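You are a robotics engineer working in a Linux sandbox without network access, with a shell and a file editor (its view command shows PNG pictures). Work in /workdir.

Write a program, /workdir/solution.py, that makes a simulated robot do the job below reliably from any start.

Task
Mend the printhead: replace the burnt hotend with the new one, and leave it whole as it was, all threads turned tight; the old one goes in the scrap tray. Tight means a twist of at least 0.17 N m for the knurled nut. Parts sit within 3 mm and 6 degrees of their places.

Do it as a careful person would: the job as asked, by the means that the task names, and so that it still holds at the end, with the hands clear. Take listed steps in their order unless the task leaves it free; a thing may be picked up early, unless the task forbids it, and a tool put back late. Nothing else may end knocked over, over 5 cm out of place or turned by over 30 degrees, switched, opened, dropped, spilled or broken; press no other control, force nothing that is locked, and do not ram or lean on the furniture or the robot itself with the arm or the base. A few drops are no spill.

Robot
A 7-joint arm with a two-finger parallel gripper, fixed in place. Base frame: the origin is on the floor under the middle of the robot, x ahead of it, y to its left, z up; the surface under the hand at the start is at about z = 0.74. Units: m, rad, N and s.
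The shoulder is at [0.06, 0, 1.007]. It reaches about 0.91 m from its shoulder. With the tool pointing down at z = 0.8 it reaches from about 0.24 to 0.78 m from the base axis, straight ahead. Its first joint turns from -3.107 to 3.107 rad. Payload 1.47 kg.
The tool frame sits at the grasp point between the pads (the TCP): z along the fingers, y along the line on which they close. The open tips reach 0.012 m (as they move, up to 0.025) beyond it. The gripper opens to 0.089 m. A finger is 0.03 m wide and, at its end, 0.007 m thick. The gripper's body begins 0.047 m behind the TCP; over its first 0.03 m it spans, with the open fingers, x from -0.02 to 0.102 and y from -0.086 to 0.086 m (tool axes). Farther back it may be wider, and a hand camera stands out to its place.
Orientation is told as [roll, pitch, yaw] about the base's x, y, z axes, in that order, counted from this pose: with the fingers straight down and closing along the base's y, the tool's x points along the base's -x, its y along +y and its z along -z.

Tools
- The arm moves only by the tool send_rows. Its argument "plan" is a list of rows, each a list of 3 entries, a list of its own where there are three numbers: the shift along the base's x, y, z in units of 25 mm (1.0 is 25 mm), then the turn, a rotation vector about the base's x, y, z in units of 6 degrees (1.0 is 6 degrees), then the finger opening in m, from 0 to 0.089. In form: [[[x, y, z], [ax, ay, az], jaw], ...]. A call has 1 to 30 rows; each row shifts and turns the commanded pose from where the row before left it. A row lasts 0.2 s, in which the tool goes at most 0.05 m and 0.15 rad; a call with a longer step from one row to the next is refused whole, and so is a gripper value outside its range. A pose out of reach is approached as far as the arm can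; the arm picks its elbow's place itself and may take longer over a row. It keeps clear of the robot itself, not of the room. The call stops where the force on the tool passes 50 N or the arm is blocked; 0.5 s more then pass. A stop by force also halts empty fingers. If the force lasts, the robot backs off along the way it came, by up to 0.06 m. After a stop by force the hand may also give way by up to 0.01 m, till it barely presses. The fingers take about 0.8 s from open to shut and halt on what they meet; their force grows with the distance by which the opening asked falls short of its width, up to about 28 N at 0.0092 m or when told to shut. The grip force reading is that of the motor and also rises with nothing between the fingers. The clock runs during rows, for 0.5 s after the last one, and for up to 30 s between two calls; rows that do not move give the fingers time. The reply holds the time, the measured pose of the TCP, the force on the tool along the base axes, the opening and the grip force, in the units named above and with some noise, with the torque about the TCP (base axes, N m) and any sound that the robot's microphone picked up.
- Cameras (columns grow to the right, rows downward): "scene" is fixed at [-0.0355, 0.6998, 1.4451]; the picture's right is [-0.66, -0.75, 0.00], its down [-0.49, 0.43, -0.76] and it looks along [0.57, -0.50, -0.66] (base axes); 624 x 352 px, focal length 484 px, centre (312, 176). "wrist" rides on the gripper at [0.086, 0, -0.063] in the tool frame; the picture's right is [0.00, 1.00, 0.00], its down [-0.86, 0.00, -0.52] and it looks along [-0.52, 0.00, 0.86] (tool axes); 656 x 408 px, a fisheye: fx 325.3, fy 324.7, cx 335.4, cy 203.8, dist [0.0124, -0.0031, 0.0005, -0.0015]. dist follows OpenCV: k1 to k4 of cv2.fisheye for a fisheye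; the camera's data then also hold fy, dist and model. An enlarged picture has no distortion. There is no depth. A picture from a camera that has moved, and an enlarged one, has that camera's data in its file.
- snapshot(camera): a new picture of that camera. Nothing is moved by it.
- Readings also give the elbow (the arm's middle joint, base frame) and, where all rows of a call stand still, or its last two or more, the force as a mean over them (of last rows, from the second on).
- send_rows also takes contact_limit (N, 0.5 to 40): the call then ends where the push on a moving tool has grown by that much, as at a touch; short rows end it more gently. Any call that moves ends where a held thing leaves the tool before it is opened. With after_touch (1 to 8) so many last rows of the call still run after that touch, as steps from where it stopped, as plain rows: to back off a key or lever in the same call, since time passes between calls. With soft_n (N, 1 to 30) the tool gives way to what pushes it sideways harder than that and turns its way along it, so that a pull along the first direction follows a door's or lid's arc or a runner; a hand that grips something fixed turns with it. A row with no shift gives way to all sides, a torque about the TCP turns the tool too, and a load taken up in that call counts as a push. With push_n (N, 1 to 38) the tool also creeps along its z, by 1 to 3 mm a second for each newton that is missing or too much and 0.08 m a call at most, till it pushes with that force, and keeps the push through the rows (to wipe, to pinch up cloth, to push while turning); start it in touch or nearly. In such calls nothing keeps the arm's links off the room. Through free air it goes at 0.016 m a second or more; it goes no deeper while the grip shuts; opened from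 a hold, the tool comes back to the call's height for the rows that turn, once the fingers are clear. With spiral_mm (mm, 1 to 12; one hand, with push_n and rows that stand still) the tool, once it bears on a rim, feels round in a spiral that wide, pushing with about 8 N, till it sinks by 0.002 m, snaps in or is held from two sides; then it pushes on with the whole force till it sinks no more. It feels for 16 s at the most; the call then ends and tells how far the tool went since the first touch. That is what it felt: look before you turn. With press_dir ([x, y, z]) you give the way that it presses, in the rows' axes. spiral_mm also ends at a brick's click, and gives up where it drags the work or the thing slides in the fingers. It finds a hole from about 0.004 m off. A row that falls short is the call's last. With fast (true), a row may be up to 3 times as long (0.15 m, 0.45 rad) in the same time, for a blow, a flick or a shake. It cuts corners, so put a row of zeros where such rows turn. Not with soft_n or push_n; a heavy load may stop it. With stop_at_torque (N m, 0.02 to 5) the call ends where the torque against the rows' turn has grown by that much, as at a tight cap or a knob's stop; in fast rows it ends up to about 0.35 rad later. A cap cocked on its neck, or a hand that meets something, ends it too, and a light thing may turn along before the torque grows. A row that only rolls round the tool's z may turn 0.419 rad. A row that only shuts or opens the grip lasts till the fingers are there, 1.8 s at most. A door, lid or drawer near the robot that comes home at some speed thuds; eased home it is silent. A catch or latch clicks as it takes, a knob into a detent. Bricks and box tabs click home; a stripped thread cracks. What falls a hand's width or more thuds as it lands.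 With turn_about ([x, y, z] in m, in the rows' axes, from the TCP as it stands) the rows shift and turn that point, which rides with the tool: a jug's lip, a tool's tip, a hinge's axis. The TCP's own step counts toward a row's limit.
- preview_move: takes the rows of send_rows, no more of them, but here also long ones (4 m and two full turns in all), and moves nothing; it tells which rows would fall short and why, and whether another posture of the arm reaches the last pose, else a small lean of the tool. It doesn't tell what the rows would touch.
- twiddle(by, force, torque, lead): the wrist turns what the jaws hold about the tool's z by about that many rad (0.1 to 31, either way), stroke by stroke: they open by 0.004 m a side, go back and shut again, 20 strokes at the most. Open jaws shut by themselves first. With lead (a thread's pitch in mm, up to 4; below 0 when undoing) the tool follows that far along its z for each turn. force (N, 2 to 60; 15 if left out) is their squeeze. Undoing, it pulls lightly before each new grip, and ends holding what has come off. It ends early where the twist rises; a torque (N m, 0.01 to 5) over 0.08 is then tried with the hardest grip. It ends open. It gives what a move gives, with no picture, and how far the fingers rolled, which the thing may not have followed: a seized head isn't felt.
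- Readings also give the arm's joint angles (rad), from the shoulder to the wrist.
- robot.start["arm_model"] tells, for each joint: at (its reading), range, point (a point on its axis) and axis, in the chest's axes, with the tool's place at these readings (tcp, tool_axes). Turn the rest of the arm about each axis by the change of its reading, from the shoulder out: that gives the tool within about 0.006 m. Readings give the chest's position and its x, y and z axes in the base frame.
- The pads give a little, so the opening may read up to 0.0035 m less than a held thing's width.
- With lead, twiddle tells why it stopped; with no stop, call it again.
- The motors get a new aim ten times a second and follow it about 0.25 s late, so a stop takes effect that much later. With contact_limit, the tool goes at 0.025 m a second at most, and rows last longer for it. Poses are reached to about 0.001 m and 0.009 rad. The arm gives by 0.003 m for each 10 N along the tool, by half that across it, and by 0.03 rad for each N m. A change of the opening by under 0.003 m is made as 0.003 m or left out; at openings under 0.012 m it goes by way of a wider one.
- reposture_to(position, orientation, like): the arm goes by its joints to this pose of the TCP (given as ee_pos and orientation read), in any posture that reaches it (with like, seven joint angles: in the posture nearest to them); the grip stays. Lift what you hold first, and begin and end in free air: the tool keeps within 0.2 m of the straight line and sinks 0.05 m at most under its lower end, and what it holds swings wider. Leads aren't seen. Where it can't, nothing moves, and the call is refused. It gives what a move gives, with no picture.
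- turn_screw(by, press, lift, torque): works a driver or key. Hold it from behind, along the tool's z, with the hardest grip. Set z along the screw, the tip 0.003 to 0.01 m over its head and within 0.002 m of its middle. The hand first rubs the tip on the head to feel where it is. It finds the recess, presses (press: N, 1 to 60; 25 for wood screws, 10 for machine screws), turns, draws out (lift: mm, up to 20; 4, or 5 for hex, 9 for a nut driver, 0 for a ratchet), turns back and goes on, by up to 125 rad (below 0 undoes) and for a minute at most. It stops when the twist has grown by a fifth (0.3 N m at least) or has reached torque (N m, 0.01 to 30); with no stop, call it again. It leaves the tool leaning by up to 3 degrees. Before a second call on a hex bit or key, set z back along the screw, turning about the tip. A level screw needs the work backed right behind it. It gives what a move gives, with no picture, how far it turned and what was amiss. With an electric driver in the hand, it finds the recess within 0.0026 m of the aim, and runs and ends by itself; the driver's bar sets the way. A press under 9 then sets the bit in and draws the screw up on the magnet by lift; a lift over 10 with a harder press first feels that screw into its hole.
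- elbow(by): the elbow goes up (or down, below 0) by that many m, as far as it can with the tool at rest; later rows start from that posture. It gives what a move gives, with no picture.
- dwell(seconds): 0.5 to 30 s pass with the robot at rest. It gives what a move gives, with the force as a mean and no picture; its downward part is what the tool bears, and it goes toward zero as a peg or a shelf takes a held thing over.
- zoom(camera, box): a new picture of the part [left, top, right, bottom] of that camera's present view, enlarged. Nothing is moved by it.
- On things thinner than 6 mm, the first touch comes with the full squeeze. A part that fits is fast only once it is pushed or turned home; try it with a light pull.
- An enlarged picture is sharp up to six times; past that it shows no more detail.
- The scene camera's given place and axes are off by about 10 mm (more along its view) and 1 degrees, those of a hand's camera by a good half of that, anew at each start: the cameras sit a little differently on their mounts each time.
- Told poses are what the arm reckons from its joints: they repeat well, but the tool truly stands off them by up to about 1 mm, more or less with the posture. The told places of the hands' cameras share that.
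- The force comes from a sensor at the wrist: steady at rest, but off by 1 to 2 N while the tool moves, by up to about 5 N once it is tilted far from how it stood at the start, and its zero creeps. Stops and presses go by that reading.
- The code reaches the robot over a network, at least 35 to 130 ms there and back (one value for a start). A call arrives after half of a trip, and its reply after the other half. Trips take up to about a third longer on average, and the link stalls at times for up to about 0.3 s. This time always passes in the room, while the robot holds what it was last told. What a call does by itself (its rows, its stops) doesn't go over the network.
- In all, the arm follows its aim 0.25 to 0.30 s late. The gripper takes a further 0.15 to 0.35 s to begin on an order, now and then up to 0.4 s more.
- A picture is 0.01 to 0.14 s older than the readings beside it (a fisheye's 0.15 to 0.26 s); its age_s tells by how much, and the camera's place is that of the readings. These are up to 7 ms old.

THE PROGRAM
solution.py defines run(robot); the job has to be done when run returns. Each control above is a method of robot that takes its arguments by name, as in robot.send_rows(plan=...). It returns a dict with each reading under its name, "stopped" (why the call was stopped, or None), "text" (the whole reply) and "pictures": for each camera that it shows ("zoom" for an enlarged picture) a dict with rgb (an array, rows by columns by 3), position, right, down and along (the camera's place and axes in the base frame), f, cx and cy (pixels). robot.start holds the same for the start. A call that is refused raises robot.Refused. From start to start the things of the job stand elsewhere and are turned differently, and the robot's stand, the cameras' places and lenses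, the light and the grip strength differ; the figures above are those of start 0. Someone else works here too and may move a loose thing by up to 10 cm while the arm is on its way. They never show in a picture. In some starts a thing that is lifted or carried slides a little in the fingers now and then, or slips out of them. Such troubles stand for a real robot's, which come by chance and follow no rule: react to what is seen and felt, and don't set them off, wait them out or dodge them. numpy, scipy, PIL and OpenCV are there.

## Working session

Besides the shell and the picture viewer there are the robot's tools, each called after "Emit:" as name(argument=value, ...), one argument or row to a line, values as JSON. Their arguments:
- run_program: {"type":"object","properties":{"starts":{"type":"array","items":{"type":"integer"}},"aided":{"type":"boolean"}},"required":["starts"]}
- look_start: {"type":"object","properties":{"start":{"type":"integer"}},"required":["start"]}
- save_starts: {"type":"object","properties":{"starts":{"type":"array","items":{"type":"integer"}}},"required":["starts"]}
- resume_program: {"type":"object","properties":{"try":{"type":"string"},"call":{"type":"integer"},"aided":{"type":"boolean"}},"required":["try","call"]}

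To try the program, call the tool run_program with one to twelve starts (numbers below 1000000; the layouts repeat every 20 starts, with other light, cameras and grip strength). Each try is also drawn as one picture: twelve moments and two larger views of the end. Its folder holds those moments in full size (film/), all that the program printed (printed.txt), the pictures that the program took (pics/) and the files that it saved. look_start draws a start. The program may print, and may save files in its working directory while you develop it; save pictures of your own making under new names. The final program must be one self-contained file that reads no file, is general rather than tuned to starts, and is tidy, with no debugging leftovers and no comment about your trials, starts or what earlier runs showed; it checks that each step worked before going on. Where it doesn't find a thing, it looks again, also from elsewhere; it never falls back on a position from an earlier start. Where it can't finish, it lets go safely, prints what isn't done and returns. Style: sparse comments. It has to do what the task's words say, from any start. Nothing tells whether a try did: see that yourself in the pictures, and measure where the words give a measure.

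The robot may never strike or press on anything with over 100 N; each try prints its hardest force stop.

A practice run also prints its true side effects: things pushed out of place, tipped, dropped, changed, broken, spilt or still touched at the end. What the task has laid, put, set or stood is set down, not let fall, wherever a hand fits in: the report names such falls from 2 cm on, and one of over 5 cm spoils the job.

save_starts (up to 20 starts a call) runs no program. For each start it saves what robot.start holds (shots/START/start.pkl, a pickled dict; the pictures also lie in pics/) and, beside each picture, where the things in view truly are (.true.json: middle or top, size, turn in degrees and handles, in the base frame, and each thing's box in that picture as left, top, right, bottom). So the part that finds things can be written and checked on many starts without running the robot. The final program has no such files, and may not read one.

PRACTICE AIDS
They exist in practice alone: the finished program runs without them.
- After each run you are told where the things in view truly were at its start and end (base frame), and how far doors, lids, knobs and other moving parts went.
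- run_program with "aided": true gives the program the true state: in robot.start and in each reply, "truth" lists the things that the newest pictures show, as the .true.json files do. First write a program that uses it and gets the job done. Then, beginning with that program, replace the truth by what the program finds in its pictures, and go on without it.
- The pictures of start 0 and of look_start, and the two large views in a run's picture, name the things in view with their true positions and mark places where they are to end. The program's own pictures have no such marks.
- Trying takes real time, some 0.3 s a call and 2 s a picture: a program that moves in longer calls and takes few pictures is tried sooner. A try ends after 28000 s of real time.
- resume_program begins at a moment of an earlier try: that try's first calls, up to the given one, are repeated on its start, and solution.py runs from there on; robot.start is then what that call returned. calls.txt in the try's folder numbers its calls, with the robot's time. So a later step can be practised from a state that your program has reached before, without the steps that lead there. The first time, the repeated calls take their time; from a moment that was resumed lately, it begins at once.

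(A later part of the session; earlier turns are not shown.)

View /tmp/fit.png

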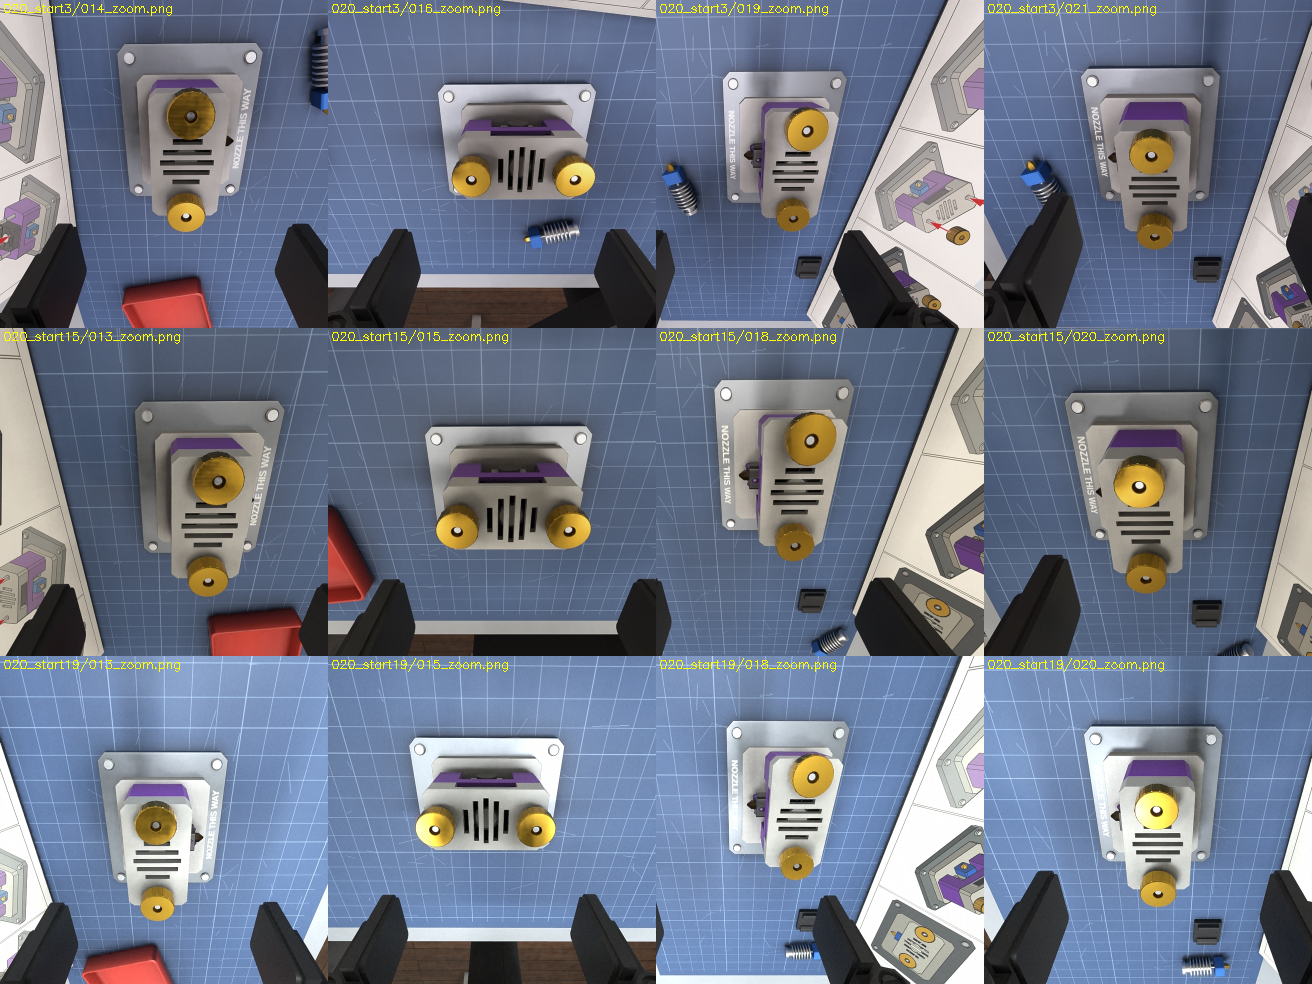

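```bash
cd /workdir && wc -l src/*.py && ls
```

```text
  108 src/arm.py
   87 src/bench.py
  172 src/geometry.py
   21 src/head.py
  525 src/job.py
   25 src/main.py
  121 src/shapes.py
   63 src/things.py
  252 src/vision.py
 1374 total
build.py
cal0.pkl
dev.py
dev0.py
dev1.py
e1.py
e2.py
e3.py
ed.py
fitview.py
full.py
mont.py
pics
runs
shots
solution.py
src
start0
t1.py
t2.py
t3.py
t4.py
t5.py
t6.py
t7.py
t8.py
t9.py
vt.py
```

```bash
cd /workdir && cat src/head.py src/geometry.py src/shapes.py src/vision.py
```

```text
"""Replaces the printhead's burnt hotend. Things are found by fitting edge models to the pictures."""
from functools import cached_property, lru_cache

import cv2
import numpy as np
from scipy import ndimage
from scipy.spatial import ConvexHull
from scipy.spatial.transform import Rotation

PI = np.pi
MM = 0.001
DEG = PI / 180
TABLE = 0.74


class Unfinished(Exception):
    """The job cannot go on."""


class Setback(Exception):
    """A step failed and may be tried again."""
# Geometry

def rot(x=0.0, y=0.0, z=0.0):
    return Rotation.from_rotvec((x, y, z)).as_matrix()


def rotvec(matrix):
    return Rotation.from_matrix(matrix).as_rotvec()


def wrap(angle, period=2 * PI):
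    return (angle + period / 2) % period - period / 2


def azimuth(p):
    return np.arctan2(p[1], p[0])


def grid(reach, step):
    a = np.arange(-round(reach / step), round(reach / step) + 1) * step
    return np.array([(x, y, 0) for x in a for y in a])


class Pose:
    def __init__(self, p=(0, 0, 0), R=np.eye(3)):
        self.p, self.R = np.array(p, float), np.array(R, float)

    def __call__(self, pts):
        return np.asarray(pts, float) @ self.R.T + self.p

    def __mul__(self, other):
        return Pose(self(other.p), self.R @ other.R)

    @property
    def inv(self):
        return Pose(-self.R.T @ self.p, self.R.T)

    @property
    def yaw(self):
        return np.arctan2(self.R[1, 0] - self.R[0, 1], self.R[0, 0] + self.R[1, 1])

    @property
    def tilt(self):
        return np.arccos(np.clip(self.R[2, 2], -1, 1))

    def shifted(self, d):
        return Pose(self.p + d, self.R)

    def raised(self, dz):
        return self.shifted((0, 0, dz))

    def turned(self, angle):
        return Pose(self.p, rot(z=angle) @ self.R)

    def moved(self, d):
        """Shifted by d[:3] and turned about its own origin by d[3:], both in base axes."""
        return Pose(self.p + d[:3], rot(*d[3:]) @ self.R)

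    def to(self, other):
        """The move that leads to the other pose."""
        return np.r_[other.p - self.p, rotvec(other.R @ self.R.T)]


def at(x=0.0, y=0.0, z=0.0, yaw=0.0):
    return Pose((x, y, z), rot(z=yaw))


def outline(lx, ly, cut=0.0, x=0.0, y=0.0):
    a, b = lx / 2, ly / 2
    pts = [(a, b - cut), (a - cut, b), (cut - a, b), (-a, b - cut),
           (-a, cut - b), (cut - a, -b), (a - cut, -b), (a, cut - b)]
    return np.array(pts if cut else pts[::2]) + (x, y)


def circle(r, x=0.0, y=0.0, n=24):
    a = np.arange(n) * 2 * PI / n
    return np.c_[x + r * np.cos(a), y + r * np.sin(a)]


def level(poly, z):
    return np.c_[poly, np.full(len(poly), z)]


class Shape:
    """Convex solids, their edges and some coloured spots; built in mm, kept in m."""

    def __init__(self):
        self.hulls, self.faces, self.rounds, self.spots = [], [], [], {}
        self.points, self.tangents = np.zeros((0, 3)), np.zeros((0, 3))

    @cached_property
    def corners(self):
        return np.concatenate(self.hulls)

    @cached_property
    def middle(self):
        return (self.corners.min(0) + self.corners.max(0)) / 2

    @cached_property
    def radius(self):
        return np.linalg.norm(self.corners - self.middle, axis=1).max()

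    def line(self, pts, closed=False):
        pts = np.array(pts, float) * MM
        for a, b in zip(pts, np.roll(pts, -1, 0) if closed else pts[1:]):
            length = np.linalg.norm(b - a)
            n = max(1, int(length / (1.5 * MM)))
            self.points = np.r_[self.points, a + np.outer((np.arange(n) + 0.5) / n, b - a)]
            self.tangents = np.r_[self.tangents, np.tile((b - a) / length, (n, 1))]

    def ring(self, poly, z, axes=np.eye(3)):
        self.line(level(poly, z) @ axes.T, closed=True)

    def hull(self, pts):
        self.hulls.append(pts)
        self.faces.append(np.unique(ConvexHull(pts).equations.round(7), axis=0))

    def solid(self, poly, z0, z1, axes=np.eye(3)):
        self.hull(np.r_[level(poly, z0), level(poly, z1)] @ axes.T * MM)

    def prism(self, poly, z0, z1, axes=np.eye(3)):
        self.solid(poly, z0, z1, axes)
        self.ring(poly, z0, axes)
        self.ring(poly, z1, axes)
        for x, y in poly:
            self.line(np.array([(x, y, z0), (x, y, z1)]) @ axes.T)

    def cylinder(self, r, z0, z1, x=0.0, y=0.0, axes=np.eye(3), rims=True):
        self.solid(circle(r, x, y, 16), z0, z1, axes)
        for z in (z0, z1) if rims else ():
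            self.ring(circle(r, x, y, max(12, int(3 * r))), z, axes)
        self.rounds.append((axes @ (x, y, z0) * MM, axes @ (x, y, z1) * MM, r * MM))

    def spot(self, colour, pts):
        self.spots[colour] = np.array(pts, float) * MM

    def add(self, other, pose):
        for pts in other.hulls:
            self.hull(pose(pts))
        self.rounds += [(pose(a), pose(b), r) for a, b, r in other.rounds]
        self.points = np.r_[self.points, pose(other.points)]
        self.tangents = np.r_[self.tangents, other.tangents @ pose.R.T]

    def edges(self, eye):
        """Edge points and tangents, with the contours that the round solids show to the eye."""
        points, tangents = [self.points], [self.tangents]
        for a, b, r in self.rounds:
            length = np.linalg.norm(b - a)
            axis = (b - a) / length
            to_eye = eye - a - axis * (axis @ (eye - a))
            d = max(np.linalg.norm(to_eye), 1.01 * r)
            n = max(1, int(length / (1.5 * MM)))
            for side in (-1, 1):
                off = r * (to_eye * r / d + side * np.cross(axis, to_eye) * np.sqrt(1 - (r / d) ** 2)) / d
                points.append(a + off + np.outer((np.arange(n) + 0.5) / n, b - a))
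                tangents.append(np.tile(axis, (n, 1)))
        return np.concatenate(points), np.concatenate(tangents)


def hidden(points, eye, bodies):
    """Which points the (shape, pose) bodies hide from the eye."""
    out = np.zeros(len(points), bool)
    for shape, pose in bodies:
        p, e = pose.inv(points), pose.inv(eye)
        for planes in shape.faces:
            start = p @ planes[:, :3].T + planes[:, 3] + 0.25 * MM
            slope = e @ planes[:, :3].T + planes[:, 3] + 0.25 * MM - start
            t = -start / np.where(np.abs(slope) < 1e-12, 1e-12, slope)
            enter = np.where(slope < 0, t, 0).max(1, initial=0)
            leave = np.where(slope >= 0, t, 1).min(1, initial=1)
            out |= enter < leave
    return out
# Models. The fixture's x runs along its studs and its y away from the nozzle.

ALONG_Y = np.array([[1, 0, 0], [0, 0, 1], [0, -1, 0.0]])
STUD_X, STUD_TOP = 33, 77


def tip_reach(opening):
    return np.interp(opening, (0, 0.025, 0.046, 0.06, 0.089), (0.0242, 0.025, 0.0234, 0.0211, 0.0124))


@lru_cache(maxsize=None)
def finger_shape(opening):
    s, gap, tip = Shape(), opening / 2 / MM, tip_reach(opening) / MM
    for side in (-1, 1):
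        for thick, top, end in ((7.5, 45, 0), (14, 50, 8), (26, 70, 33)):
            s.solid(outline(31, thick, 0, 0, side * (gap + thick / 2)), tip - top, tip - end)
    return s


def fixture_shape():
    s = Shape()
    s.prism(outline(128, 104, 6, 0, -4), 0, 6)
    s.prism(outline(90, 76, 5, 0, -4), 6, 16.2)
    for side in (-1, 1):
        s.cylinder(2.9, 16, STUD_TOP, STUD_X * side, rims=False)
        s.solid(outline(6.4, 4, 0, 9.5 * side, 16.5), 16, 30)
    return s


def bridge_shape(height, span, arch):
    """A bar on two feet, with a hole for each stud."""
    s = Shape()
    s.solid(outline(84, 46, 4), arch, height)
    s.ring(outline(84, 46, 4), height)
    for side in (-1, 1):
        foot = np.array([(span, 23), (38, 23), (42, 19), (42, -19), (38, -23), (span, -23)]) * (side, 1)
        s.solid(foot, 0, arch + 1)
        s.ring(foot, 0)
        for x, y in foot:
            s.line([(x, y, 0), (x, y, arch if abs(x) == span else height)])
        s.line([(-span, 23 * side, arch), (span, 23 * side, arch)])
        s.ring(circle(3.5, STUD_X * side, n=14), height)
    return s


def clamp_shape():
    s = bridge_shape(32, 20.7, 22.5)
    s.ring(outline(41, 41), 32)
    s.spot("purple", level(np.r_[outline(74, 32), outline(50, 36)], 32))
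    return s


def cover_shape():
    s = bridge_shape(16, 21, 11.3)
    for x, half in ((0, 17), (7, 15), (-7, 15), (14, 9), (-14, 9)):
        s.ring(outline(3.4, 2 * half, 0, x), 16)
    s.spot("pale", level(np.r_[outline(74, 34), outline(40, 36)], 16))
    s.spot("mat", level(np.r_[outline(50, 76), outline(114, 24)], 0))
    return s


def fan_shape():
    s = Shape()
    s.prism(outline(39.7, 39.7, 2.8), 0, 15)
    s.ring(circle(18.6, n=32), 15)
    s.ring(circle(7.7), 13.2)
    s.spot("dark", level(circle(13, n=8), 13))
    s.spot("pale", level(circle(3, n=4), 13))
    s.spot("mat", level(circle(40, n=8), 0))
    return s


def nut_shape():
    s = Shape()
    s.cylinder(12, 3.2, 13.7)
    s.solid(circle(7, n=8), 0, 3.2)
    s.ring(circle(3.4, n=14), 14)
    s.spot("brass", level(circle(8, n=8), 12))
    s.spot("other", level(circle(8, n=8), 14))
    s.spot("mat", level(circle(26, n=8), 0))
    return s


def hotend_shape(block, body):
    s = Shape()
    s.cylinder(3.9, -26, -22.1, axes=ALONG_Y, rims=False)
    s.solid(circle(1, n=4), -30.5, -26, ALONG_Y)
    s.prism(outline(17.7, 16.2), -22.1, -10.1, ALONG_Y)
    s.solid(circle(5.5, n=12), -5.2, 20.8, ALONG_Y)
    for y in -5.2 + 4.08 * np.arange(7):
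        s.cylinder(11, y, y + 1.55, axes=ALONG_Y)
    s.cylinder(6, 20.8, 27.1, axes=ALONG_Y, rims=False)
    s.cylinder(8, 27.1, 30.7, axes=ALONG_Y)
    s.spot(block, level(outline(8, 5, 0, 0, -16), 6))
    s.spot(body, [(x, y, 6) for x in (-2, 2) for y in (0, 8, 16, 24, 28)])
    s.spot("mat", level(np.r_[outline(48, 36), [(0, 46), (0, -46)]], -11))
    return s


def tray_shape():
    s = Shape()
    s.ring(outline(119, 99, 5), 25.5)
    s.ring(outline(114, 94, 4), 25.5)
    s.solid(outline(114, 94, 4), 0, 4)
    for side in (-1, 1):
        s.solid(outline(2.5, 99, 0, 58.25 * side), 0, 25.5)
        s.solid(outline(119, 2.5, 0, 0, 48.25 * side), 0, 25.5)
    s.spot("red", level(outline(106, 86, 20), 26))
    s.spot("not red", level(outline(150, 130, 34), 13))
    return s


def printhead_shape(parts):
    s = fixture_shape()
    for part in parts:
        s.add(part.shape, part.seat)
    s.spot("vivid", level(np.r_[outline(62, 46), outline(84, 20)], 30).tolist()
           + [(x, y, 78) for x in (-STUD_X, STUD_X) for y in (-7, 7)])
    s.spot("other", level(np.r_[outline(80, 66, 0, 0, -4), outline(40, 20)], 16))
    s.spot("mat", [(-90, 0, 0), (90, 0, 0), (-85, -70, 0), (85, -70, 0), (-30, -85, 0), (30, -85, 0)])
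    return s
# Pictures

BINS = 12
MAT_CHROMA = np.array([-0.19, 0.25])


def rise(x, edge, width):
    return np.clip((x - edge) / width + 0.5, 0, 1)


def told_pose(pic):
    return Pose(pic["position"], np.array([pic["right"], pic["down"], pic["along"]]).T)


class Mount:
    """The hand camera: its pose in the tool's axes and its colour cast."""

    def __init__(self, pic, tool):
        self.told = tool.inv * told_pose(pic)
        self.pose, self.cast = self.told, None


class View:
    """One picture. A hand picture is placed by the tool's pose and the camera's mount on it."""

    def __init__(self, pic, mount=None, tcp=None, opening=0.0):
        self.pic, self.mount, self.blind = pic, mount, []
        self.rgb = np.ascontiguousarray(pic["rgb"]).astype(np.uint8)
        self.h, self.w = self.rgb.shape[:2]
        if mount:
            self.tool = Pose(tcp, rot(*rotvec(told_pose(pic).R @ mount.told.R.T)))
            self.blind = [(finger_shape(round(opening, 3)), self.tool)]

    @property
    def camera(self):
        return self.tool * self.mount.pose if self.mount else told_pose(self.pic)

    @cached_property
    def tone(self):
        return cv2.GaussianBlur(np.log(self.rgb.astype(np.float32) + 30), (0, 0), 0.9)

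    @cached_property
    def oriented(self):
        """Edge strength for each of BINS directions, spread over a few pixels."""
        smooth = cv2.GaussianBlur(np.log(cv2.medianBlur(self.rgb, 3).astype(np.float32) + 30), (0, 0), 0.9)
        gx, gy = (cv2.Sobel(smooth, cv2.CV_32F, *d) / 8 for d in ((1, 0), (0, 1)))
        xx, xy, yy = (gx * gx).sum(2), (gx * gy).sum(2), (gy * gy).sum(2)
        maps = []
        for a in np.arange(BINS) * PI / BINS:
            across = (xx * np.cos(a) ** 2 + xy * np.sin(2 * a) + yy * np.sin(a) ** 2).clip(0)
            g = (np.sqrt(across) - 1.5 * np.sqrt((xx + yy - across).clip(0))).clip(0).astype(np.float32)
            maps.append(cv2.GaussianBlur(cv2.dilate(g / (g + 0.06), np.ones((3, 3))), (0, 0), 1.2))
        return np.array(maps)

    @cached_property
    def chroma(self):
        """Log red and log blue over green, and the log of green."""
        c = np.log(cv2.GaussianBlur(cv2.medianBlur(self.rgb, 3), (0, 0), 0.8).astype(np.float32) + 10)
        return c[..., 0] - c[..., 1], c[..., 2] - c[..., 1], c[..., 1]

    @cached_property
    def mat_colour(self):
        """The mat is the bluest large area."""
        a, b, light = self.chroma
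        blue = np.where((a + b < 0.4) & (light > 3.5), b - a, -9)
        mat = blue > np.percentile(blue, 97) - 0.12
        return np.array([np.median(c[mat]) for c in (a, b, light)])

    @cached_property
    def colours(self):
        cast = self.mount.cast if self.mount else None
        if cast is None:
            cast = self.mat_colour[:2] - MAT_CHROMA
        a, b, light = self.chroma[0] - cast[0], self.chroma[1] - cast[1], self.chroma[2]
        blue, red = rise(b - a, 0.72, 0.2), rise(a, 0.5, 0.2) * rise(b, -0.45, 0.2) * rise(-b, -0.3, 0.2)
        mat = rise(b - a, 0.25, 0.1) * (1 - blue) * rise(-np.abs(a + b - 0.06), -0.2, 0.1)
        dim = np.median(light[mat > 0.5]) if (mat > 0.5).mean() > 0.02 else 4.7
        purple, brass = rise(np.minimum(a, b), 0.16, 0.16), rise(np.minimum(a + 0.3, -b), 0.3, 0.25)
        return {"mat": mat, "other": 1 - mat, "blue": blue, "red": red, "not red": 1 - red,
                "purple": purple, "brass": brass, "vivid": np.maximum(purple, brass),
                "pale": rise(-np.hypot(a, b), -0.2, 0.1) * rise(light, dim - 0.3, 0.4),
                "dark": rise(-light, 0.5 - dim, 0.5) * (1 - blue)}

    def project(self, pts, camera=None):
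        c = (camera or self.camera).inv(pts)
        pic, z = self.pic, np.maximum(c[..., 2], 1e-6)
        x, y = c[..., 0] / z, c[..., 1] / z
        if pic.get("model") == "fisheye":
            r = np.maximum(np.sqrt(x * x + y * y), 1e-9)
            t = np.arctan(r)
            k = t * np.polyval([*pic["dist"][::-1], 1], t * t) / r
            x, y = x * k, y * k
        return np.stack([pic["cx"] + pic["f"] * x, pic["cy"] + pic.get("fy", pic["f"]) * y], -1) - 0.5

    def inside(self, px, margin=2):
        x, y = px[..., 0], px[..., 1]
        return (x >= margin) & (y >= margin) & (x < self.w - 1 - margin) & (y < self.h - 1 - margin)

    def sample(self, image, px, *layer):
        x, y = (np.round(px[..., k].clip(0, n - 1)).astype(int) for k, n in enumerate((self.w, self.h)))
        return image[(*layer, y, x)] * self.inside(px)

    def scale(self, point):
        """Pixels per metre at that point."""
        return self.pic["f"] / np.linalg.norm(point - self.camera.p)

    def silhouette(self, bodies):
        mask = np.zeros((self.h, self.w), np.uint8)
        for shape, pose in [*bodies, *self.blind]:
            for pts in shape.hulls:
                px = self.project(pose(pts)).clip(-3000, 3000)
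                cv2.fillConvexPoly(mask, cv2.convexHull(px.round().astype(np.int32)), 1)
        return cv2.dilate(mask, np.ones((7, 7))) > 0

    def visible_edges(self, shape, pose, others=()):
        """Points (in the shape's axes), their pixels and the edges' normals in the picture."""
        eye = self.camera.p
        local, tangents = shape.edges(pose.inv(eye))
        pts = pose(local)
        px = self.project(pts)
        along = self.project(pts + tangents @ pose.R.T * 0.1 * MM) - px
        length = np.linalg.norm(along, axis=1)
        ok = self.inside(px, 4) & (length > 0.03 * MM * self.scale(pose.p))
        ok[ok] = ~hidden(pts[ok], eye, [(shape, pose), *others, *self.blind])
        return local[ok], px[ok], along[ok][:, ::-1] * (1, -1) / length[ok, None]

    def nearest_edges(self, px, normals, reach):
        """Offsets along the normals to the likeliest edges, and how clear those are."""
        steps = np.arange(-np.ceil(reach) - 1, np.ceil(reach) + 1.1, 0.5)
        line = px[:, None] + steps[None, :, None] * normals[:, None]
        side = normals[:, None, ::-1] * (1, -1)
        profile = sum(cv2.remap(self.tone, (line + k * side).astype(np.float32), None, cv2.INTER_LINEAR,
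                                borderMode=cv2.BORDER_REPLICATE) for k in (-1.5, 0, 1.5)) / 3
        g = np.linalg.norm(profile[:, 2:] - profile[:, :-2], axis=2)
        left, mid, right, steps = g[:, :-2], g[:, 1:-1], g[:, 2:], steps[2:-2]
        clear = np.where((mid >= left) & (mid > right) & (mid > 0.012), mid / (mid + 0.04), 0)
        best = (clear * np.exp(-(steps / reach) ** 2)).argmax(1)
        i = np.arange(len(px)), best
        bend = np.minimum(left[i] - 2 * mid[i] + right[i], -1e-9)
        return steps[best] + 0.25 * ((left[i] - right[i]) / bend).clip(-1, 1), clear[i]

    def match(self, shape, pose, others, reach):
        local, px, normals = self.visible_edges(shape, pose, others)
        if len(local) < 20:
            return None
        return (local, normals, *self.nearest_edges(px, normals, reach))

    def support(self, shape, pose, others=()):
        """The share of the expected edges that the picture shows."""
        m = self.match(shape, pose, others, 4.0)
        near = max(1.3, 0.35 * MM * self.scale(pose.p))
        return np.mean((np.abs(m[2]) < near) & (m[3] > 0.25)) if m else 0.0

    def edge_score(self, shape, pose, shifts, others=()):
        """How well the edges fit under each of the shifts."""
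        local, _, normals = self.visible_edges(shape, pose, others)
        if len(local) < 20:
            return np.zeros(len(shifts))
        thin = slice(None, None, max(1, len(local) // 200))
        bins = np.round(np.arctan2(normals[thin, 1], normals[thin, 0]) / PI * BINS).astype(int) % BINS
        return self.sample(self.oriented, self.project(pose(local[thin]) + shifts[:, None]), bins).mean(1)

    def colour_score(self, shape, pose, shifts=np.zeros((1, 3))):
        """How well the colours fit under each of the shifts; the first colour counts most."""
        score, floor = 1.0, 0.1
        for colour, pts in shape.spots.items():
            share = self.sample(self.colours[colour], self.project(pose(pts) + shifts[:, None])).mean(1)
            score, floor = score * (floor + (1 - floor) * share), 0.3
        return score


# Fitting

def jacobian(pixels, normals, count):
    base = pixels(np.zeros(count))
    return np.stack([((pixels(d) - base) * normals).sum(1) / 1e-5 for d in np.eye(count) * 1e-5], 1)


def solve(rows, reach, prior, drift):
    """A robust step for the parameters, which a prior of that spread draws back from their drift."""
    J, offsets, clear = (np.concatenate(c) for c in zip(*rows))
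    step = np.zeros(len(prior))
    for k in range(5):
        miss = (offsets - J @ step) / (reach * (1.5 if k == 0 else 0.6))
        w = 0.2 * clear / (1 + miss ** 2) ** 2 / max(1.0, reach / 2) ** 2
        step = np.linalg.solve(J.T @ (J * w[:, None]) + np.diag(prior ** -2.0),
                               J.T @ (w * offsets) - drift / prior ** 2)
    return step


def refine(view, shape, pose, spread, others=(), axes=np.eye(3)):
    """Fits the pose to the edges; spread is the prior for three shifts and three turns in those axes."""
    basis, drift = np.kron(np.eye(2), axes), np.zeros(6)
    for k in range(7):
        reach = max(2.0, 1.2 * MM * view.scale(pose.p) * 0.7 ** k)
        m = view.match(shape, pose, others, reach)
        if not m:
            break
        J = jacobian(lambda d: view.project(pose.moved(basis @ d)(m[0])), m[1], 6)
        step = solve([(J, m[2], m[3])], reach, np.array(spread), drift)
        pose, drift = pose.moved(basis @ step), drift + step
    return pose


def best_shift(view, shape, poses, shifts, others=()):
    """The best of the poses under the best of the shifts, and its edge score."""
    scores = np.array([view.edge_score(shape, pose, shifts, others) for pose in poses])
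    i, j = np.unravel_index(scores.argmax(), scores.shape)
    return poses[i].shifted(shifts[j]), scores[i, j]


def hunt(view, shape, places, yaws):
    """The likeliest upright poses at those places as (score, pose), the best first."""
    colour, pts = next(iter(shape.spots.items()))
    near = cv2.dilate(view.colours[colour], np.ones((9, 9)))
    reach = np.linalg.norm(pts[:, :2], axis=1).min()
    probes = level(circle(reach, n=6), pts[:, 2].mean())
    places = places[view.sample(near, view.project(places[:, None] + probes)).max(1) > 0.4]
    if not len(places):
        return []
    scores = np.array([view.colour_score(shape, at(yaw=yaw), places) for yaw in yaws])
    gap = yaws[1] - yaws[0] if len(yaws) > 1 else 0.0
    found = []
    for _ in range(10):
        i, j = np.unravel_index(scores.argmax(), scores.shape)
        if scores[i, j] < 0.12:
            break
        poses = [at(*places[j], yaws[i] + turn) for turn in np.unique(np.linspace(-gap, gap, 7))]
        pose, edges = best_shift(view, shape, poses, grid(9 * MM, 1.5 * MM))
        found.append((view.colour_score(shape, pose)[0] * edges, pose))
        scores[np.ix_(np.abs(wrap(yaws - yaws[i])) <= 1.5 * gap,
                      np.linalg.norm(places - places[j], axis=1) < 14 * MM)] = 0
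    return sorted(found, key=lambda f: -f[0])


def calibrate(views, shape, pose):
    """Fits the camera's mount and the pose of a fixed shape that all the views show."""
    mount, drift = views[0].mount, np.zeros(12)
    prior = np.array([0.02, 0.02, 0.0002, 0.0005, 0.0005, 0.1, 0.01, 0.01, 0.01, 0.02, 0.02, 0.02])
    for k in range(12):
        reach, rows = max(2.0, 2.5 * MM * views[0].scale(pose.p) * 0.75 ** k), []
        for view in views:
            m = view.match(shape, pose, (), reach)
            if m:
                def pixels(d):
                    return view.project(pose.moved(d[:6])(m[0]), view.tool * mount.pose.moved(d[6:]))
                rows.append((jacobian(pixels, m[1], 12), m[2], m[3]))
        if not rows:
            break
        step = solve(rows, reach, prior, drift)
        pose, mount.pose, drift = pose.moved(step[:6]), mount.pose.moved(step[6:]), drift + step
    return pose
```

```bash
cd /workdir && cat src/things.py src/bench.py src/arm.py src/main.py
```

```text
# Things

DOWN = np.diag([-1.0, 1.0, -1.0])


def hand(x, y, z, yaw=0.0, lean=0.0):
    """A pose of the tool; a lean lifts its camera."""
    return Pose((x, y, z), rot(z=yaw) @ DOWN @ rot(y=lean))


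class Grip:
    """The tool's pose in a thing's axes, and the width that the fingers meet there."""

    def __init__(self, pose, width, cost=0.0, for_seat=True):
        self.pose, self.width, self.cost, self.for_seat = pose, width, cost, for_seat
        self.opening = width + 11 * MM


class Thing:
    """Looks the same every 1/turns of a turn; seat is its place on the fixture, entry the way down to it."""

    def __init__(self, name, shape, turns, grips=(), seat=None, entry=0.0, lie=0.0):
        self.name, self.shape, self.turns, self.grips = name, shape, turns, grips
        self.seat, self.entry, self.lie = seat, entry, lie
        self.pose = None

    def twins(self, pose):
        return [pose * at(yaw=2 * PI * k / self.turns) for k in range(self.turns)]

    @property
    def yaws(self):
        return np.arange(0, 2 * PI / self.turns, 15 * DEG)


def top_grips(height, width, turns):
    """Grips from above; the first keeps the thing's own direction."""
    return [Grip(hand(0, 0, height * MM, 2 * PI * k / turns, lean * DEG), width * MM,
                 abs(wrap(2 * PI * k / turns)) + lean)
            for lean in (0, 15) for k in range(turns)]


def hotend_grips(lean):
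    """By the heater block with the camera over the collar; the others serve to lay it out anew."""
    def by_block(yaw, angle, cost, for_seat):
        return Grip(hand(0, -24 * MM, 0, yaw, angle * DEG) * at(z=-21 * MM), 18 * MM, cost, for_seat)

    grips = [by_block(-PI / 2, angle, abs(angle - lean) / 10, True) for angle in (0, 10, 20)]
    grips += [by_block(PI / 2, angle, 10 + abs(angle) / 10, False) for angle in (0, -10)]
    return grips + [Grip(hand(0, 8 * MM, 0, yaw, angle * DEG) * at(z=-21 * MM), 22 * MM, 12 + angle / 10, False)
                    for yaw in (-PI / 2, PI / 2) for angle in (0, 15)]


def make_things():
    cradle = at(0, -7.3 * MM, 29 * MM)
    nuts = [Thing("nut", nut_shape(), 24, top_grips(29, 25, 12), at(side * STUD_X * MM, 0, 66 * MM), 4.5 * MM)
            for side in (1, -1)]
    return (nuts,
            Thing("fan cover", cover_shape(), 2, top_grips(28, 46, 2), at(z=50 * MM), 27 * MM),
            Thing("fan", fan_shape(), 4, top_grips(31, 40, 4), at(z=46 * MM), 4 * MM),
            Thing("clamp", clamp_shape(), 2, top_grips(47, 46, 2), at(z=18 * MM), 59 * MM),
            Thing("burnt hotend", hotend_shape("dark", "other"), 1, hotend_grips(20), cradle, lie=11 * MM),
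            Thing("new hotend", hotend_shape("blue", "other"), 1, hotend_grips(0), cradle, 12 * MM, 11 * MM),
            Thing("scrap tray", tray_shape(), 2))
# The bench

CELL = 2 * MM
LEAFLET_SLOPE, LEAFLET_TOP, CLUTTER_TOP = 2.8, 0.275, 0.012


def patch(x0, x1, y0, y1, z, step):
    xs, ys = (np.linspace(a, b, int((b - a) / step) + 2) for a, b in ((x0, x1), (y0, y1)))
    return np.array([(x, y, z) for x in xs for y in ys])


@lru_cache(maxsize=None)
def finger_points(opening):
    """The undersides of the fingers, in the tool's axes."""
    boxes = [(pts.min(0), pts.max(0)) for pts in finger_shape(opening).hulls]
    return np.concatenate([patch(a[0], b[0], a[1], b[1], b[2], 3.5 * MM) for a, b in boxes])


@lru_cache(maxsize=None)
def body_points(opening):
    """The undersides of the gripper's body and its camera, in the tool's axes."""
    half = opening / 2 + 0.042
    return np.r_[patch(-0.02, 0.02, -half, half, -0.047, 5 * MM), patch(0.02, 0.102, -0.025, 0.025, -0.047, 5 * MM),
                 patch(-0.07, 0.07, -0.05, 0.05, -0.077, 10 * MM)]


def box_points(shape):
    a, b = shape.corners.min(0), shape.corners.max(0)
    return np.concatenate([patch(a[0], b[0], a[1], b[1], z, 5 * MM) for z in (a[2], b[2])])


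def grow(cells, by):
    return cv2.dilate(cells, cv2.getStructuringElement(cv2.MORPH_ELLIPSE, (2 * round(by / CELL) + 1,) * 2))


class Bench:
    """Where the mat is bare and how high everything else stands, on cells in the fixture's axes."""

    def __init__(self, frame, views, bodies):
        self.frame = frame * at(-0.46, -0.3)
        v, u = np.mgrid[0:0.64:CELL, 0:0.92:CELL]
        self.cells = self.frame(np.stack([u, v, 0 * u], -1))
        mat = sum(view.sample(view.colours["mat"], view.project(self.cells)) > 0.5 for view in views) > 0
        known = grow(self.relief(bodies), 6 * MM) > 0
        labels, _ = ndimage.label(ndimage.binary_opening(mat, iterations=2) | known)
        region = np.isin(labels, labels[known])
        self.bare = mat & region
        self.clutter = ndimage.binary_fill_holes(region) & ~region
        # Whatever lies behind the mat is taken for the leaflet, which leans back.
        seen = region.any(0)
        foot = np.interp(u[0], u[0, seen], (v * region).max(0)[seen])
        self.leaflet = ((v - ndimage.grey_closing(foot, 45)) * LEAFLET_SLOPE).clip(0, LEAFLET_TOP)

    def index(self, pts):
        return np.round(self.frame.inv(pts)[..., :2] / CELL).astype(np.int32)

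    def read(self, cells, pts):
        ij = self.index(pts)
        return cells[ij[..., 1].clip(0, cells.shape[0] - 1), ij[..., 0].clip(0, cells.shape[1] - 1)]

    def relief(self, bodies):
        tops = np.zeros(self.cells.shape[:2], np.float32)
        hulls = [pose(pts) for shape, pose in bodies for pts in shape.hulls]
        for pts in sorted(hulls, key=lambda pts: pts[:, 2].max()):
            cv2.fillConvexPoly(tops, cv2.convexHull(self.index(pts)), float(pts[:, 2].max() - TABLE))
        return tops

    def heights(self, bodies):
        tops = np.maximum(self.relief(bodies), np.maximum(self.leaflet, self.clutter * CLUTTER_TOP))
        return tops.astype(np.float32) + TABLE

    def headroom(self, heights, pts):
        return (pts[:, 2] - self.read(heights, pts)).min()

    def room(self, bodies):
        """Each cell's distance from anything that is not bare mat."""
        return ndimage.distance_transform_edt(self.bare & (self.relief(bodies) == 0)) * CELL

    def update(self, view, bodies):
        """Takes in what a new picture shows of the mat."""
        px = view.project(self.cells)
        shown = view.inside(px, 6) & ~view.sample(view.silhouette(bodies), px)
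        mat = view.sample(view.colours["mat"], px) > 0.5
        taken = ndimage.binary_opening(shown & ~mat, iterations=2) & self.bare
        freed = shown & mat & (self.clutter | ndimage.binary_fill_holes(self.bare))
        self.bare = self.bare & ~taken | freed
        self.clutter = (self.clutter | taken) & ~freed
# The arm

WRIST_RANGE = 2.75
ARM_LENGTH, HAND_LENGTH, WRIST_OFFSET = 0.649, 0.247, 0.076


def heading(tool):
    return Pose(R=tool.R @ DOWN).yaw


def wrist_angle(tool):
    """About where the last joint stands when the elbow is up."""
    return wrap(azimuth(tool.p) - heading(tool) - PI)


class Arm:
    """Keeps the commanded pose (aim) and the last readings."""

    def __init__(self, robot):
        self.robot, self.now = robot, robot.start
        self.aim, self.jaw = self.pose, min(0.089, self.width)
        self.mount = Mount(robot.start["pictures"]["wrist"], self.pose)
        self.lens = View(robot.start["pictures"]["wrist"])
        self.shoulder = np.array(robot.start["chest position"]) + robot.start["arm_model"]["point"][1]

    @property
    def pose(self):
        return Pose(self.now["ee_pos"], Rotation.from_euler("xyz", self.now["orientation"]).as_matrix() @ DOWN)

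    @property
    def width(self):
        return self.now["gripper_width"]

    @property
    def stopped(self):
        return self.now["stopped"] or ""

    def reaches(self, tool):
        d = self.shoulder - tool((0, 0, -HAND_LENGTH))
        along = d @ tool.R[:, 2]
        stretch = np.hypot(np.sqrt(d @ d - along ** 2) - WRIST_OFFSET, along)
        return 0.2 < stretch < ARM_LENGTH - 0.012 and abs(wrist_angle(tool)) < WRIST_RANGE

    def call(self, name, **args):
        """Runs one of the robot's own motions."""
        self.now = getattr(self.robot, name)(**args)
        self.aim = self.pose

    def line(self, goal, step):
        """Poses from the aim to the goal, turning the way that the last joint allows."""
        turn = wrap(heading(goal) - heading(self.aim))
        wrist = self.now["joint angles"][6] + wrap(azimuth(goal.p) - azimuth(self.aim.p)) - turn
        if abs(wrist) > PI and abs(turn) > 0.2:
            turn += 2 * PI * np.sign(wrist)
        shift, lean = goal.p - self.aim.p, rotvec(rot(z=-turn) @ goal.R @ self.aim.R.T)
        n = int(max(np.linalg.norm(shift) / step, (abs(turn) + np.linalg.norm(lean)) / 0.14)) + 1
        return [Pose(self.aim.p + shift * k, rot(z=turn * k) @ rot(*lean * k) @ self.aim.R)
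                for k in np.arange(1, n + 1) / n]

    def follow(self, poses, hold=0, **limits):
        """True if the tool went all the way."""
        poses = poses + poses[-1:] * hold
        for k in range(0, len(poses), 30):
            part = poses[k:k + 30]
            steps = [a.to(b) for a, b in zip([self.aim] + part, part)]
            plan = [[(d[:3] / 0.025).tolist(), (d[3:] / (6 * DEG)).tolist(), float(self.jaw)] for d in steps]
            self.now = self.robot.send_rows(plan=plan, **limits)
            if self.stopped or "out of reach" in self.now["text"]:
                self.aim = self.pose
                return False
            self.aim = part[-1]
        return True

    def move(self, goal, step=0.02, hold=0, **limits):
        return self.follow(self.line(goal, step), hold, **limits)

    def lift(self, dz, step=0.01, **limits):
        return self.move(self.aim.raised(dz), step, **limits)

    def roll(self, angle, step=0.4, **limits):
        n = int(abs(angle) / step) + 1
        return self.follow([self.aim * at(yaw=angle * k / n) for k in range(1, n + 1)], **limits)

    def set_jaw(self, opening):
        if opening != self.jaw:
            self.jaw = opening
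            self.follow([self.aim])

    def settle(self, goal, within=0.25 * MM):
        """Shifts the aim until the measured pose is level with the goal."""
        for gain in (0.8, 0.6, 0.6, 0.5, 0.5):
            miss = self.pose.to(goal)
            if np.hypot(*miss[:2]) < within and abs(miss[2]) < MM and np.linalg.norm(miss[3:]) < within / 0.03:
                break
            self.move(self.aim.moved(miss * gain))

    def view(self, reply):
        return View(next(iter(reply["pictures"].values())), self.mount, self.now["ee_pos"], self.width)

    def snapshot(self):
        return self.view(self.robot.snapshot(camera="wrist"))

    def zoom(self, point, radius):
        camera, lens = self.pose * self.mount.pose, self.lens
        half = np.clip(lens.pic["f"] * radius / np.linalg.norm(point - camera.p), 40, lens.h / 2 - 1)
        x, y = lens.project(point, camera).clip(half, (lens.w - half, lens.h - half))
        box = [int(v) for v in (x - half, y - half, x + half, y + half)]
        return self.view(self.robot.zoom(camera="wrist", box=box))
def persist(step, *args):
    for _ in range(6):
        try:
            return step(*args)
        except Setback as setback:
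            reason = setback
    raise Unfinished(reason)


def run(robot):
    job = Job(robot)
    steps = [("find the printhead", job.get_bearings)]
    steps += [(f"take off the {p.name}", job.take_off, p) for p in (*job.nuts, job.cover, job.fan, job.clamp)]
    steps += [("put the burnt hotend in the scrap tray", job.discard, job.burnt)]
    steps += [(f"fit the {p.name}", job.mount, p) for p in (job.new, job.clamp, job.fan, job.cover)]
    steps += [("screw a nut on tight", job.screw_on, nut) for nut in job.nuts]
    try:
        while steps:
            persist(*steps[0][1:])
            steps.pop(0)
        print("The hotend is replaced and both nuts are tight.")
    except (Unfinished, robot.Refused) as trouble:
        print(f"Stopped: {trouble}. Not done: {'; '.join(step[0] for step in steps)}.")
    if job.bench:
        persist(job.withdraw)
```

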